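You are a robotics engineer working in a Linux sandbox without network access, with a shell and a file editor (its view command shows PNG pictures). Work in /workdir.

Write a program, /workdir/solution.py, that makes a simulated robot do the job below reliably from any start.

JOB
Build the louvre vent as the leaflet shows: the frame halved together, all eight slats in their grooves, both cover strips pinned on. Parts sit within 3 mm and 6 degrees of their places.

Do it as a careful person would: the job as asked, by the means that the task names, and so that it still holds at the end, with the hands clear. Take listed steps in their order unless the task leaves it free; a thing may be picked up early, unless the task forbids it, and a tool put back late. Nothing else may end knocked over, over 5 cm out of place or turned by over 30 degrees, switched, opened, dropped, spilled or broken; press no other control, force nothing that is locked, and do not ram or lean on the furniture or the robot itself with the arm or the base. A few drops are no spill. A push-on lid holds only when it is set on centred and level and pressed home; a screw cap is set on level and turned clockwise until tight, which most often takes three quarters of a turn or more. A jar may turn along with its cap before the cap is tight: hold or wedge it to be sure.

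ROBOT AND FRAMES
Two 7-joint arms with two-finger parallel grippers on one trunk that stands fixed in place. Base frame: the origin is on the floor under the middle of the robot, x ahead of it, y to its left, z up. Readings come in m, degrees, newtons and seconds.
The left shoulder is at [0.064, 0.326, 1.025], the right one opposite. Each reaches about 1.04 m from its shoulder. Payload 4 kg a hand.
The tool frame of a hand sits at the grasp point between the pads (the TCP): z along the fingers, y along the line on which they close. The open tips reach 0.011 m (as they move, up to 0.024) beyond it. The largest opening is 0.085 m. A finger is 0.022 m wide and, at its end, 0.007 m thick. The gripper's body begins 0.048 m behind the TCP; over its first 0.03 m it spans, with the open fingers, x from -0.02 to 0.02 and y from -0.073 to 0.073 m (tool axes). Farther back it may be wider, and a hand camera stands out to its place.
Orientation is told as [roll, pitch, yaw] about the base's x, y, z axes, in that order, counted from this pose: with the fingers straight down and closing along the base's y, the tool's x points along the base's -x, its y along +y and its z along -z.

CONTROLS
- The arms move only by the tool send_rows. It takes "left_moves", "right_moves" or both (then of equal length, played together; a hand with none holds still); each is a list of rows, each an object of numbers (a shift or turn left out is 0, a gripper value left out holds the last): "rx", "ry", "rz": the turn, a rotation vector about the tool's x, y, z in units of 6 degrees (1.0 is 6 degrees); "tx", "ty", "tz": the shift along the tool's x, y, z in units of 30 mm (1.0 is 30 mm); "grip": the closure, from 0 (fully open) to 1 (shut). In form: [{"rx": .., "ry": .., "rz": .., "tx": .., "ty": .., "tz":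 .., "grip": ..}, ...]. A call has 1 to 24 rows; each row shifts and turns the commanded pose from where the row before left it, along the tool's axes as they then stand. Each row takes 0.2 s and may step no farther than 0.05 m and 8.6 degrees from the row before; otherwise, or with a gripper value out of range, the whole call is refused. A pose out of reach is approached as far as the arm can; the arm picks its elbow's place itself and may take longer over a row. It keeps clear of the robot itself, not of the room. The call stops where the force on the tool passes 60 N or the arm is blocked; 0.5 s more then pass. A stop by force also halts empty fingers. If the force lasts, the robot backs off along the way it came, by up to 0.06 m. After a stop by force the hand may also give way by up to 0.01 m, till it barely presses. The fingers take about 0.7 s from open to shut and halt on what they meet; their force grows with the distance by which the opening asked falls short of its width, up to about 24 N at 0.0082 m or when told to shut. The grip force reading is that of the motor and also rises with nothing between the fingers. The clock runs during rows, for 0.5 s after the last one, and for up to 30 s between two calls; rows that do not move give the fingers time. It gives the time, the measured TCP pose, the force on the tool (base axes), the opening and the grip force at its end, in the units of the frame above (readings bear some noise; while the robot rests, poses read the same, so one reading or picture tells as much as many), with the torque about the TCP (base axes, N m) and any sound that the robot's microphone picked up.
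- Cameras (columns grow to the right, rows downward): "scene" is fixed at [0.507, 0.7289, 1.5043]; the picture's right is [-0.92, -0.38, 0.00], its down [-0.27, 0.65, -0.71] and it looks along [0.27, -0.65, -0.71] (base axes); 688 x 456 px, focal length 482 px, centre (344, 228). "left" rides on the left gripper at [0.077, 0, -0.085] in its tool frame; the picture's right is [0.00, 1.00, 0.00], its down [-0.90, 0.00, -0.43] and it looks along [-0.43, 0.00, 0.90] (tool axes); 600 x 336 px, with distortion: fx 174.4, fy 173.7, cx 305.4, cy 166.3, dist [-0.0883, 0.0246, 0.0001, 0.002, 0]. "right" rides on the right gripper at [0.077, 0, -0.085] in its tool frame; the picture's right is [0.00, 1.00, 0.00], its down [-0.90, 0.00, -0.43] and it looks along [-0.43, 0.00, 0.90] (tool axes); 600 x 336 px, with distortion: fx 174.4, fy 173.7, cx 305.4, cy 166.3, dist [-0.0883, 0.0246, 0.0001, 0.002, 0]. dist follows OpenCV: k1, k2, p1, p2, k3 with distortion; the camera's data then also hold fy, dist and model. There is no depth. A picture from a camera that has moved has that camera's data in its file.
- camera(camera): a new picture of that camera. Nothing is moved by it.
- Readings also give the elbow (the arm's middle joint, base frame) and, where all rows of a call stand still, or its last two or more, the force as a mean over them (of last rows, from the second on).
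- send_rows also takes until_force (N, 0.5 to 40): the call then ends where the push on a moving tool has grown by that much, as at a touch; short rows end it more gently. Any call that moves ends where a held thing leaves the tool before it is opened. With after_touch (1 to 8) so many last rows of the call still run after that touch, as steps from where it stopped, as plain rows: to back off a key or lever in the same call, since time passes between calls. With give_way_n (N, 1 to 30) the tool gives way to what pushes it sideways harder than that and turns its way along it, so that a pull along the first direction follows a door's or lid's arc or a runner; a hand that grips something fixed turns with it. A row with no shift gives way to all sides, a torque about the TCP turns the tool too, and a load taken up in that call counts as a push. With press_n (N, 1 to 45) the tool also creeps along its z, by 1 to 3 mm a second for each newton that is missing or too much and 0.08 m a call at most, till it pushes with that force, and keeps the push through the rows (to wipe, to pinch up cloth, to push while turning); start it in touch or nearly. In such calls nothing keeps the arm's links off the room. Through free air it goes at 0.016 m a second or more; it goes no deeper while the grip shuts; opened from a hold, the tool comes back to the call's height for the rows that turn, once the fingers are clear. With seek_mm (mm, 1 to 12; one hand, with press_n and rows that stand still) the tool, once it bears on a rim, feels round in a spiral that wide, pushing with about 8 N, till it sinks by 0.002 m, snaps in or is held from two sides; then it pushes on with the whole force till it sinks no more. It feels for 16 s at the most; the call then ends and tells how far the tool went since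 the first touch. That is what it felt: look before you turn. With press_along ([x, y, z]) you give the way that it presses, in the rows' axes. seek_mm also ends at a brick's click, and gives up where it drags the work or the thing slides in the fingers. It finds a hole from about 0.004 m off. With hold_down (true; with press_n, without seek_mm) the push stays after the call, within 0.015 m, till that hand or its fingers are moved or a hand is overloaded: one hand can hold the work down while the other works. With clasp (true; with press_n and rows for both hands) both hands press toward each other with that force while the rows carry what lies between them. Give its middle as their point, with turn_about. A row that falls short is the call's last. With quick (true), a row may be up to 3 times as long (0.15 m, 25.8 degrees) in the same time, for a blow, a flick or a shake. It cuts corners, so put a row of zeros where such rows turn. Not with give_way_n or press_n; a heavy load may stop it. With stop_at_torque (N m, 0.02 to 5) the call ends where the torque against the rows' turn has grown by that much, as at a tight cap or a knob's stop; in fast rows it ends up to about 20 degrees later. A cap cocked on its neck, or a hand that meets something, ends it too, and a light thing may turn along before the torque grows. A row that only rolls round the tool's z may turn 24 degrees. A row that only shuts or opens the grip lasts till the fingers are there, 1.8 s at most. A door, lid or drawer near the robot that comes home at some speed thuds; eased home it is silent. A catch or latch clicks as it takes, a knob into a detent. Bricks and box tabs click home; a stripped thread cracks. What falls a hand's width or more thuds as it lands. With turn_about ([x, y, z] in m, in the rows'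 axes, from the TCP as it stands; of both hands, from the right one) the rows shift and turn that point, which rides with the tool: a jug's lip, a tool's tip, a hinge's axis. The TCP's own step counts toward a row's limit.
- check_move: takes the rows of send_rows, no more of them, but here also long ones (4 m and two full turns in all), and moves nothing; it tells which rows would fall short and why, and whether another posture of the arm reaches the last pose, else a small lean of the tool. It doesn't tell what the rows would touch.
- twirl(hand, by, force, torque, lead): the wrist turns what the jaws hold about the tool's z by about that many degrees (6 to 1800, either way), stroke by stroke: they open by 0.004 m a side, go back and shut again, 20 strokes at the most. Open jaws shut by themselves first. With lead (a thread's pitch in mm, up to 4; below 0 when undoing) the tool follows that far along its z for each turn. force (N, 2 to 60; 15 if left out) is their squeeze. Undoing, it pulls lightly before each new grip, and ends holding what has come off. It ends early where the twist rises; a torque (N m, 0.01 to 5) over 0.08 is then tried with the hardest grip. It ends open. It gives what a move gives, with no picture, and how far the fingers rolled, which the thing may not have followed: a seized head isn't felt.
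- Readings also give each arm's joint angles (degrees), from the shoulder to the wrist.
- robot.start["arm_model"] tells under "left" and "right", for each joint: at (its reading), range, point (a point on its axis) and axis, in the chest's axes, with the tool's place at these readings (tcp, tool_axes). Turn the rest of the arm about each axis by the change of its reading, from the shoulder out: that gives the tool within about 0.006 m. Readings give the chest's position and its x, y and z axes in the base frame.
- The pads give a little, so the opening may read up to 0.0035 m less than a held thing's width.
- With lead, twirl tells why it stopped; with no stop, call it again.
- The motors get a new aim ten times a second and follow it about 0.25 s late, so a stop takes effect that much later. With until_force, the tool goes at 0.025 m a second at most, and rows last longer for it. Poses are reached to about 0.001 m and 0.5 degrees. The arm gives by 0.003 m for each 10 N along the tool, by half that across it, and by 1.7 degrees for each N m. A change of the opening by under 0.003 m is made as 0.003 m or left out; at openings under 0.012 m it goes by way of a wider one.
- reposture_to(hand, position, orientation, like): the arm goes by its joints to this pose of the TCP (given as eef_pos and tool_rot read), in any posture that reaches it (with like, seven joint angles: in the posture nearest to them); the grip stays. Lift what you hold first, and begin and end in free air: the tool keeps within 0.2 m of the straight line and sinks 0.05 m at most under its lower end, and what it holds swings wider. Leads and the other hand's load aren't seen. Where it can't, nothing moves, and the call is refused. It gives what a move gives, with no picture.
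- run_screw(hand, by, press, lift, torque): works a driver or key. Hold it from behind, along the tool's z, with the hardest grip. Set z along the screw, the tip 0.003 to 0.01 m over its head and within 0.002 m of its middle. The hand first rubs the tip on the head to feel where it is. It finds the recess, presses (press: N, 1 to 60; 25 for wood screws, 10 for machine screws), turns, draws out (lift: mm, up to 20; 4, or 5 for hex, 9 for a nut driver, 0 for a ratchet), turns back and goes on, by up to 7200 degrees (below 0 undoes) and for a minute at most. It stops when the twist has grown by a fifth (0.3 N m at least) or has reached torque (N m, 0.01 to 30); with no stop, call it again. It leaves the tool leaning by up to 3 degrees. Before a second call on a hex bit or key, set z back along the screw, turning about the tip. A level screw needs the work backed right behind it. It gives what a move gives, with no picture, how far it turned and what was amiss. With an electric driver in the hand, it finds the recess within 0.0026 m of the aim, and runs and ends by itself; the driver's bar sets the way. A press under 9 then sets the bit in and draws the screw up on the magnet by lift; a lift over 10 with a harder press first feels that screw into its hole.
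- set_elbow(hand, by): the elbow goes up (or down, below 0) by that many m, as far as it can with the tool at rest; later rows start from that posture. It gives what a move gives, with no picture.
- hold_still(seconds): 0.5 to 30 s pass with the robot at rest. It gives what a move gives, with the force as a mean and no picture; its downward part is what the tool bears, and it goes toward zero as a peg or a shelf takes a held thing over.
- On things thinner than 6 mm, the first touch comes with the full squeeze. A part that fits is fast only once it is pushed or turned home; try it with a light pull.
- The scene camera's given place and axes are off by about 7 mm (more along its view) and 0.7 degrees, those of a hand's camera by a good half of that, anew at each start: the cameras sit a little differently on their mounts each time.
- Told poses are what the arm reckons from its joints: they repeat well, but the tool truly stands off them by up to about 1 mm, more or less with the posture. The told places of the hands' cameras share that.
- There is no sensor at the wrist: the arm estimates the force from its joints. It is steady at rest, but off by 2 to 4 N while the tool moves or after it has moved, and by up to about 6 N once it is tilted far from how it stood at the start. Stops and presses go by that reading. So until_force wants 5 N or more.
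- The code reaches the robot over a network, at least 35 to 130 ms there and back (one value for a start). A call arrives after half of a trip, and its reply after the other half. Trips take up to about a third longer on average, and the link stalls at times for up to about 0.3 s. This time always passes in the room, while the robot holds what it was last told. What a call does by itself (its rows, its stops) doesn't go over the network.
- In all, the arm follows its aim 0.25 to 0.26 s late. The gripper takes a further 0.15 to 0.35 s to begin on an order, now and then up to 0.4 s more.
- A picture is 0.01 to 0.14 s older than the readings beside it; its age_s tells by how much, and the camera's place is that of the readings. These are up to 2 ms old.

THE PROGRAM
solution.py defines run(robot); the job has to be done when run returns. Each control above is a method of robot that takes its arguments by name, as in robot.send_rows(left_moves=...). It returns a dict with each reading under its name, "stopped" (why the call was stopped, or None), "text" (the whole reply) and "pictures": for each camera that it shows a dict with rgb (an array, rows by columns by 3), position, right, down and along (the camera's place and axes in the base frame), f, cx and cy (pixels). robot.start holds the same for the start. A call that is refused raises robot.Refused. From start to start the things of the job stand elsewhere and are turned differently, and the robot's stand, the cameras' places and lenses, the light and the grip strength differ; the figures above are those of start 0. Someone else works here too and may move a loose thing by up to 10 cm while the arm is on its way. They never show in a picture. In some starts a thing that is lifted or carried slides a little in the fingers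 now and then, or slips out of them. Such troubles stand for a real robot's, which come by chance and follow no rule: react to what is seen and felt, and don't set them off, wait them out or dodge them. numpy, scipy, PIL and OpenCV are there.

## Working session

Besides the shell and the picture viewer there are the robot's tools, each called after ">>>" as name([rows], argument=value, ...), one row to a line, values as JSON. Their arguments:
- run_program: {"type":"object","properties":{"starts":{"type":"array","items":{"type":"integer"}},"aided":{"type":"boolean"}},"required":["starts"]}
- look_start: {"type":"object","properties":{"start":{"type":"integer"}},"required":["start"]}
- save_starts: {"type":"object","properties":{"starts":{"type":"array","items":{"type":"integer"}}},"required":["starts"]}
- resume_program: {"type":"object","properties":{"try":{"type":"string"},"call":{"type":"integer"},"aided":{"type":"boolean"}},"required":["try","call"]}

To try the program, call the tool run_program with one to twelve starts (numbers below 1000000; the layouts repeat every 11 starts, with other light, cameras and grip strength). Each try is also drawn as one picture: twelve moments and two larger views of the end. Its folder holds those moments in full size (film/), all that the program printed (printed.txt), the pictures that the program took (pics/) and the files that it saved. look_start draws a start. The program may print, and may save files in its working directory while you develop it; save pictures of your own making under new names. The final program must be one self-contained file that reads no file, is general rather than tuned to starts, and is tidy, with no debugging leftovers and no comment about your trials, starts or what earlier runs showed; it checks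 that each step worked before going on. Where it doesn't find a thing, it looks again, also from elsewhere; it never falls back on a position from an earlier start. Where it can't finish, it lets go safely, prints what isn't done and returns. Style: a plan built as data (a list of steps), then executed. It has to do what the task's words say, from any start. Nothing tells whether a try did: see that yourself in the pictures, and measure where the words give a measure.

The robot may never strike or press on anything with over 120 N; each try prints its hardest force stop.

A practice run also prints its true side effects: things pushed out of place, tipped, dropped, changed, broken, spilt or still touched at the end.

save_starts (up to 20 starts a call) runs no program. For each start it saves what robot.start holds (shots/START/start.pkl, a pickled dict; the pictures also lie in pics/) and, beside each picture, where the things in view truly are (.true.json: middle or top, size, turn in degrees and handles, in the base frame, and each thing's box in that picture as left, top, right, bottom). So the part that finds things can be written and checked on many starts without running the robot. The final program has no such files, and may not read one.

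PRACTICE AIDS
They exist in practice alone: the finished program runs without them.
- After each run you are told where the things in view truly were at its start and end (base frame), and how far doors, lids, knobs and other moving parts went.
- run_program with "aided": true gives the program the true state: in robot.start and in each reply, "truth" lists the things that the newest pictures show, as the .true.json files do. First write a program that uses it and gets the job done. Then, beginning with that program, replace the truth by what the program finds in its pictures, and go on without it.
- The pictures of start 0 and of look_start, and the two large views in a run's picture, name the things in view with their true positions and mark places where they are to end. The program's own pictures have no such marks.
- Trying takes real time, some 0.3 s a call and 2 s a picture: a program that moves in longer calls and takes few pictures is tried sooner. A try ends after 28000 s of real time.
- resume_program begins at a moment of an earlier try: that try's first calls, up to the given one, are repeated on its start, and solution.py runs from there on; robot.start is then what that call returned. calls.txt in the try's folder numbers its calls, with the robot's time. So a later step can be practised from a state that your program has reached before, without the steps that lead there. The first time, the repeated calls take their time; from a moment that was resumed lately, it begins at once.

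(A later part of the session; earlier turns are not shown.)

```bash
cd /workdir && cat src/f_bench.py
```

```text
# ---------------------------------------------------------------- the bench: where things are, and the way between them

HOME = {'left': (shift(480, 360, 1020) @ stance(20), (-27, 26, -60, 79, 22, 88, 135)),
        'right': (shift(480, -400, 1020) @ stance(-60), (-15, 18, -25, 90, 8, 75, 115))}
# Where the hands look over the table from: x, y, height, yaw, lean, roll.
TOUR = {'right': [(660, -130, 210, 0, 12, 0), (700, -250, 140, -20, 30, 15), (690, -380, 200, -90, 0, 12),
                  (720, -260, 130, -170, -25, 0), (690, -70, 160, -90, -20, 15)],
        'left': [(660, 290, 210, 0, 12, 0), (680, 390, 190, 90, 0, -12), (720, 330, 120, 10, 28, -15),
                 (660, 60, 130, -10, 25, 35)]}
# How the left hand looks at one spot from all round: yaw, lean, roll. The right hand mirrors it.
ROUND = [(0, 30, 0), (0, 10, 38), (0, 10, -38), (90, 25, -10), (90, -30, -10)]
# A look is fitted closely first and, failing that, widely: pixels searched in each round, and the least freedom.
FITS = [((6, 4, 2.5, 2), 0), ((14, 10, 6, 4, 2.5, 2), (10, 10, 0, 0, 0, 4))]
FOUND = 0.2  # the share of clues at which a search has found its part


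class Bench:
    def __init__(self, robot):
        self.left, self.right = self.hands = Hand(robot, 'left'), Hand(robot, 'right')
        self.rng = np.random.default_rng(1)
        self.table = 740.0  # a first guess; the survey measures it
        self.far, self.near = Part('far side', FAR_SIDE), Part('near side', NEAR_SIDE)
        self.ends = [Part(f'end {i + 1}', END) for i in range(2)]
        self.slats = [Part(f'slat {i + 1}', SLAT) for i in range(8)]
        self.strips = [Part(f'cover strip {i + 1}', STRIP) for i in range(2)]
        self.pins = [Part(f'pin {i + 1}', PIN) for i in range(4)]
        self.rack, self.block = Part('slat rack', RACK), Part('pin block', BLOCK)
        self.leaflet = Part('leaflet', LEAFLET)
        self.parts = [self.far, self.near, *self.ends, *self.slats, *self.strips, *self.pins,
                      self.rack, self.block, self.leaflet]
        self.frame = Part('frame', FRAME)  # what has been built rides on it
        self.done = set()                  # names of steps; a step that fits a part has that part's name

    def other(self, hand):
        return self.right if hand is self.left else self.left

    def holder(self, part):
        return next((hand for hand in self.hands if hand.load is part), None)

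    def known(self, *but):
        """The parts that lie at known places."""
        return [part for part in self.parts
                if part.pose is not None and not part.astray and not self.holder(part) and part not in but]

    def level(self, pose, z=0.0):
        """The pose set upright at a height over the table."""
        return shift(*pose[:2, 3], self.table + z) @ turn('z', heading(pose))

    def span(self, y, inset=0.0):
        """The pose of a bar from the near side to the far side at their own Y."""
        far, near = carry(self.far.pose, (-inset, y, 0)), carry(self.near.pose, (inset, y, 0))
        return shift(*(far + near) / 2) @ turn('z', np.degrees(np.arctan2(*(far - near)[1::-1])))

    # ------------------------------------------------------------ getting about

    def room(self, tool, opening, parts):
        """The least gap between the gripper at a pose and the table or the parts."""
        return gaps(carry(tool, gripper_points(round(opening))), parts, self.table).min()

    def ceiling(self):
        """The height at which things are carried."""
        tops = [carry(part.pose, part.shape.corners)[:, 2].max() for part in self.known(self.leaflet)]
        return max([self.table + (90 if any(part.astray for part in self.parts) else 50), *tops]) + 12

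    def rise(self, tool, load):
        """How far the tool has to be raised to clear everything on the table; load holds points that it carries."""
        lowest = carry(tool, [*gripper_points(40), *load])[:, 2].min()
        return max(0, self.ceiling() + (0 if len(load) else 15) - lowest)

    def excess(self, hand, tool, load):
        """By how many mm the tool is too far out for the arm, and too near the leaflet."""
        leaflet = [self.leaflet] * (self.leaflet.pose is not None)
        gap = gaps(carry(tool, np.vstack([gripper_points(40), *load])), leaflet, 0).min()
        return np.maximum([hand.stretch(tool) - REACH, 10 - gap], 0)

    def way(self, hand, start, goal, load=()):
        """Tool poses that lead to the goal over everything on the table, and round the front of the leaflet."""
        raised = lambda pose: shift(z=self.rise(pose, load)) @ pose
        first, last, yaws = raised(start), raised(goal), (hand.yaw(start), hand.yaw(goal))
        middle = blend(first, last, 0.5)
        if abs(yaws[1] - yaws[0]) > 120:
            middle = shift(620, hand.side * max(0, hand.side * middle[1, 3]), self.table + 130) @ stance(np.mean(yaws))
        allowed = np.maximum(self.excess(hand, first, load), self.excess(hand, last, load)) + 1
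        for back in range(0, 161, 20):
            over = first, raised(shift(-back) @ middle), last
            between = [blend(a, b, share) for a, b in zip(over, over[1:]) for share in np.linspace(0, 1, 9)]
            if all((self.excess(hand, pose, load) < allowed).all() for pose in between):
                break
        sag = max(self.rise(pose, load) for pose in between)
        return [shift(z=sag) @ pose for pose in over] + [goal]

    def travel(self, hand, goal, opening=None):
        """Takes the tool to the goal; the other hand gets out of the way first unless it holds something."""
        other = self.other(hand)
        if not other.load and norm((other.at - HOME[other.name][0])[:3, 3]) > 20 and goal is not HOME[hand.name][0]:
            self.park(other)
        if hand.move(*self.way(hand, hand.at, goal, hand.load_points), opening=opening, pace=30 if hand.load else 45):
            raise Trouble(f'the {hand.name} arm was stopped on its way')

    def park(self, hand):
        self.travel(hand, HOME[hand.name][0])

    def view_from(self, hand, tool):
        """A picture from the pose, or from as near it as the hand can safely go."""
        tool = shift(z=self.rise(tool, hand.load_points)) @ tool
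        while self.excess(hand, tool, hand.load_points).any() and tool[0, 3] > 500:
            tool = shift(-10, np.clip(330 * hand.side - tool[1, 3], -4, 4)) @ tool
        self.travel(hand, tool, opening=None if hand.load else 0)
        return hand.view()

    # ------------------------------------------------------------ checking on things

    def look(self, hand, loose, needed, stations=()):
        """Measures the loose parts and the hand's load, from where the hand is or from the stations.

        Needed parts that aren't there are marked as astray. Returns the tally of each part's edges.
        """
        views, loose = [self.view_from(hand, tool) for tool in stations] or [hand.view()], dict(loose)
        if hand.load:
            loose[hand.load] = IN_HAND.get(hand.load.shape, np.where(slack(hand.grip), 4, 0.4))
        tally, missed = self.measure(views, loose, needed, hand.load)
        for part in missed:
            self.mislay(part)
        if missed:
            raise Trouble(f'the {missed[0].name} is not where it was')
        hand.warp = views[-1].warp
        return tally

    def measure(self, views, loose, needed, load=None):
        """Fits the loose parts to the views. Returns the tally and the needed parts that were missed.

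        After a miss all poses are as before. It is no miss if the load hides too much of a part to tell.
        A side is not fitted widely, since its grooves repeat and it could settle a groove off.
        """
        before = {part: part.pose for part in [*self.parts, self.frame]}
        for reaches, least in FITS[:1] if self.far in needed or self.near in needed else FITS:
            eased = {part: free if part.base in loose or part is load else np.maximum(free, least)
                     for part, free in loose.items()}
            tally = fit(views, eased, self.known() + [load] * bool(load), reaches)
            tally[self.frame] = sum((tally[part] for part in loose if part.base is self.frame), np.zeros((2, 2)))
            missed = [part for part in needed if not confirmed(tally[part]) and (tally[part][0, 1] > 11 or not load)]
            if not missed:
                break
            for part, pose in before.items():
                part.pose = pose
            for view in views:
                view.warp = np.eye(4)
        return tally, missed

    def mislay(self, part):
        """Marks a part to be searched for. Once the frame has a joint, its bars go astray only with it."""
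        if part.base is self.frame and part.shape.colour is RED:
            part = self.frame
        if part is self.frame and not any(end.base is part for end in self.ends):
            self.near.base = self.far.base = None
            self.mislay(self.near)
            part = self.far
        part.astray = True
        self.done.discard('squaring the frame' if part is self.frame else part.name)

    def frame_freedom(self, loosely=False):
        """How freely the frame and the bars on it may move in a look."""
        jointed = all(end.base is self.frame for end in self.ends) and not loosely
        freedoms = {NEAR_SIDE: STILL, FAR_SIDE: RACKING, END: JOINTED, STRIP: LAID} if jointed else {}
        return {self.frame: STANDING, **{part: freedoms.get(part.shape, LAID) for part in self.known()
                                         if part.base is self.frame and part.shape not in (SLAT, PIN)}}

    # ------------------------------------------------------------ the first look at everything

    def tour(self, wander=0.0):
        return [self.view_from(hand, shift(*self.rng.uniform(-wander, wander, 2)) @ shift(x, y, self.table + z) @ stance(*angles))
                for hand in (self.right, self.left) for x, y, z, *angles in TOUR[hand.name]]

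    def survey(self):
        """Finds all parts, the table's height, the true places of the hands' cameras and a site for the vent."""
        again = self.far.pose is not None
        for hand in (self.right, self.left):
            if again:
                self.park(hand)
            hand.reposture(*HOME[hand.name])
        views = self.tour(20 * again)
        boards = [part for part in self.parts if len(part.shape.edges)]
        self.identify(views)
        fit(views, dict.fromkeys(boards, (30, 30, 10, 0.01, 0.01, 10)), boards, (12, 9, 6, 4, 2.5, 2), calibrate=True)
        self.table = np.mean([part.pose[2, 3] for part in [self.far, self.near, *self.ends, *self.strips]])
        self.leaflet.pose = find_leaflet(views, self.table)
        self.touch_table()
        for view in views:
            view.warp = np.eye(4)
        self.identify(views)
        tally = fit(views, dict.fromkeys(boards, UNKNOWN), boards, (5, 3, 2, 2), calibrate=True)
        for part in boards:
            if not confirmed(tally[part]):
                raise Trouble(f'the {part.name} was not found')
        self.rack.pose = self.level(blend(self.slats[0].pose, self.slats[-1].pose, 0.5))
        for slat in self.slats:
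            slat.base = self.rack
        for pin, y in zip(self.pins, PIN_ROW):
            pin.pose, pin.base = self.block.pose @ shift(0, y, BLOCK_FLOOR), self.block
        self.homes = {part: part.pose for part in self.parts}
        self.edge = table_edge(views, self.table)
        self.frame.pose = self.site = self.choose_site()
        self.left.margin = self.right.margin = 4

    def identify(self, views):
        found = []

        def take(shape, top, count, order, **options):
            poses = []
            for pose in find_bars(views, shape, self.table + top, **options):
                if len(poses) < count and all(clearance(shape, pose, other) > -4 for other in found):
                    poses.append(pose)
                    found.append(Part('', shape, pose))
            if len(poses) < count:
                raise Trouble('not all parts were found')
            return sorted(poses, key=lambda pose: -pose[order, 3])

        self.far.pose, self.near.pose = take(FAR_SIDE, HEIGHT, 2, 0)
        self.ends[0].pose, self.ends[1].pose = take(END, HEIGHT, 2, 1)
        self.strips[0].pose, self.strips[1].pose = take(STRIP, 12, 2, 1, headings=range(-135, -44, 3))
        row, = take(SLAT, RACK_FLOOR + 42, 1, 1, row=SLAT_ROW)
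        self.block.pose, = take(BLOCK, 20, 1, 1)
        for slat, y in zip(self.slats, SLAT_ROW):
            slat.pose = row @ shift(y=y)

    def touch_table(self):
        """Pictures give heights only roughly, so the near side's top is touched."""
        hand = self.right
        tool = lambda z: fingertip(self.level(self.near.pose, HEIGHT + z) @ shift(-2, -40), -90, -15)
        self.travel(hand, tool(6))
        short = hand.feel(tool(-8), 1.5)
        hand.move(tool(30))
        if not 2 < short < 13:
            raise Trouble('the near side was not felt where it was seen')
        self.table += short - 8

    def choose_site(self):
        """A free place for the vent at which both arms reach all that they have to."""
        things = [*self.ends, *self.strips, self.slats[0], self.block]

        def cost(site):
            room = min(clearance(FRAME, site, thing) for thing in things)
            front = carry(site, [(-104, -164, 0), (-104, 164, 0)])[:, 0].min() - self.edge
            reach = max(self.left.stretch(site @ shift(y=SLAT_ROW[0]) @ SEAT @ shift(z=55) @ USUAL[SLAT][0]),
                        self.right.stretch(site @ shift(0, JOINT_Y, 55) @ USUAL[END][0]))
            return reach + 5 * max(0, 25 - room) + 5 * max(0, 10 - front) + 0.5 * abs(heading(site))

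        return min((shift(x, y, self.table) @ turn('z', angle) for x in range(620, 711, 10)
                    for y in range(-40, 51, 10) for angle in range(-21, 4, 3)), key=cost)

    # ------------------------------------------------------------ searching for what fell or was moved

    def look_round(self, spot):
        """Views of a spot from several sides, fitted to the parts that are known."""
        spot = shift(*spot[:2], self.table + 20)
        hand = min(self.hands, key=lambda hand: (not hand.load, hand.stretch(spot @ DOWN)))
        views = [self.view_from(hand, spot @ stance(*angles * (hand.side, 1, hand.side)) @ shift(-48, 0, -125))
                 for angles in ROUND + self.rng.uniform(-5, 5, (len(ROUND), 3))]
        loose = {part: LAID for part in self.known(self.leaflet) if not part.upset and part.base is not self.frame}
        if not self.frame.astray:
            loose.update(self.frame_freedom())
        fit(views, {part: free for part, free in loose.items() if part.shape is not PIN}, self.known())
        return views

    def find(self, part, views):
        """Moves a part, and those that ride on it, to where it is now: near its last place, or else anywhere."""
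        riders = [other for other in self.parts if other.base is part]
        shape, known = laden_shape(part, riders) if riders else part.shape, self.known(part, *riders)
        middle = lambda pose: (pose @ shape.axes)[:2, 3]
        seek = lambda views, spots: search(views, shape, known, self.table, spots, self.rng, bool(riders))
        pose, share = seek(views, self.rng.normal(middle(part.pose), 60, (80000, 2)))
        if share < FOUND:
            pose, share = seek(views + self.tour(20), self.rng.uniform((510, -560), (900, 560), (250000, 2)))
        if share < 1.5 * FOUND or norm(middle(pose) - middle(part.pose)) > 45:
            views = self.look_round(middle(pose))
            pose, share = seek(views, self.rng.normal(middle(pose), 15, (30000, 2)))
        if share < FOUND:
            raise Trouble(f'the {part.name} was not found')

        def likeness(pose):
            """The search can't tell half turns apart. A standing side's grooves can; else the least change is taken."""
            if shape in (FAR_SIDE, NEAR_SIDE) and tilt(pose) < 10:
                trial = Part('', shape, self.level(pose))
                return fit(views, {trial: STANDING}, known + [trial])[trial][1, 0]
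            return 3 * pose[2, 2] + np.trace(pose[:3, :3].T @ part.pose[:3, :3])

        move_with_riders(part, max((pose @ flip for flip in shape.flips + [turn('z', 180)]), key=likeness), self.parts)

    def locate(self, part):
        """Finds a part that is astray. If it stood in the rack or the block, that may be what has moved."""
        views, base = self.look_round((part.pose @ part.shape.axes)[:3, 3]), part.base
        if base in (self.rack, self.block):
            before = part.pose
            self.find(base, views)
            if norm((part.pose - before)[:3, 3]) > 4:
                part.astray = False
                return
        part.base = None
        if part is not self.frame or self.measure(views, self.frame_freedom(), [part])[1]:
            self.find(part, views)
        part.astray = False
        if part is not self.frame:
            part.upset = not self.stands_ready(part)

    def stands_ready(self, part):
        """Whether a part that was found stands upright on something, within reach of its usual grasp."""
        floor = min((0, RACK_FLOOR, HEIGHT / 2, HEIGHT), key=lambda z: abs(self.table + z - part.pose[2, 3]))
        pose = self.level(part.pose, floor)
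        if part.shape is PIN or abs(carry(pose, part.shape.corners) - carry(part.pose, part.shape.corners)).max() > 4.5:
            return False
        hand = self.left if part.shape is SLAT else self.right
        hold, opening = USUAL.get(part.shape, (SIDE_GRASP, 40))
        for flipped in (pose, pose @ turn('z', 180))[:len(part.shape.flips)]:
            if hand.reaches(flipped @ hold) and self.room(flipped @ hold, opening, self.known(part)) > 1:
                part.pose = flipped
                return True
        return False
```

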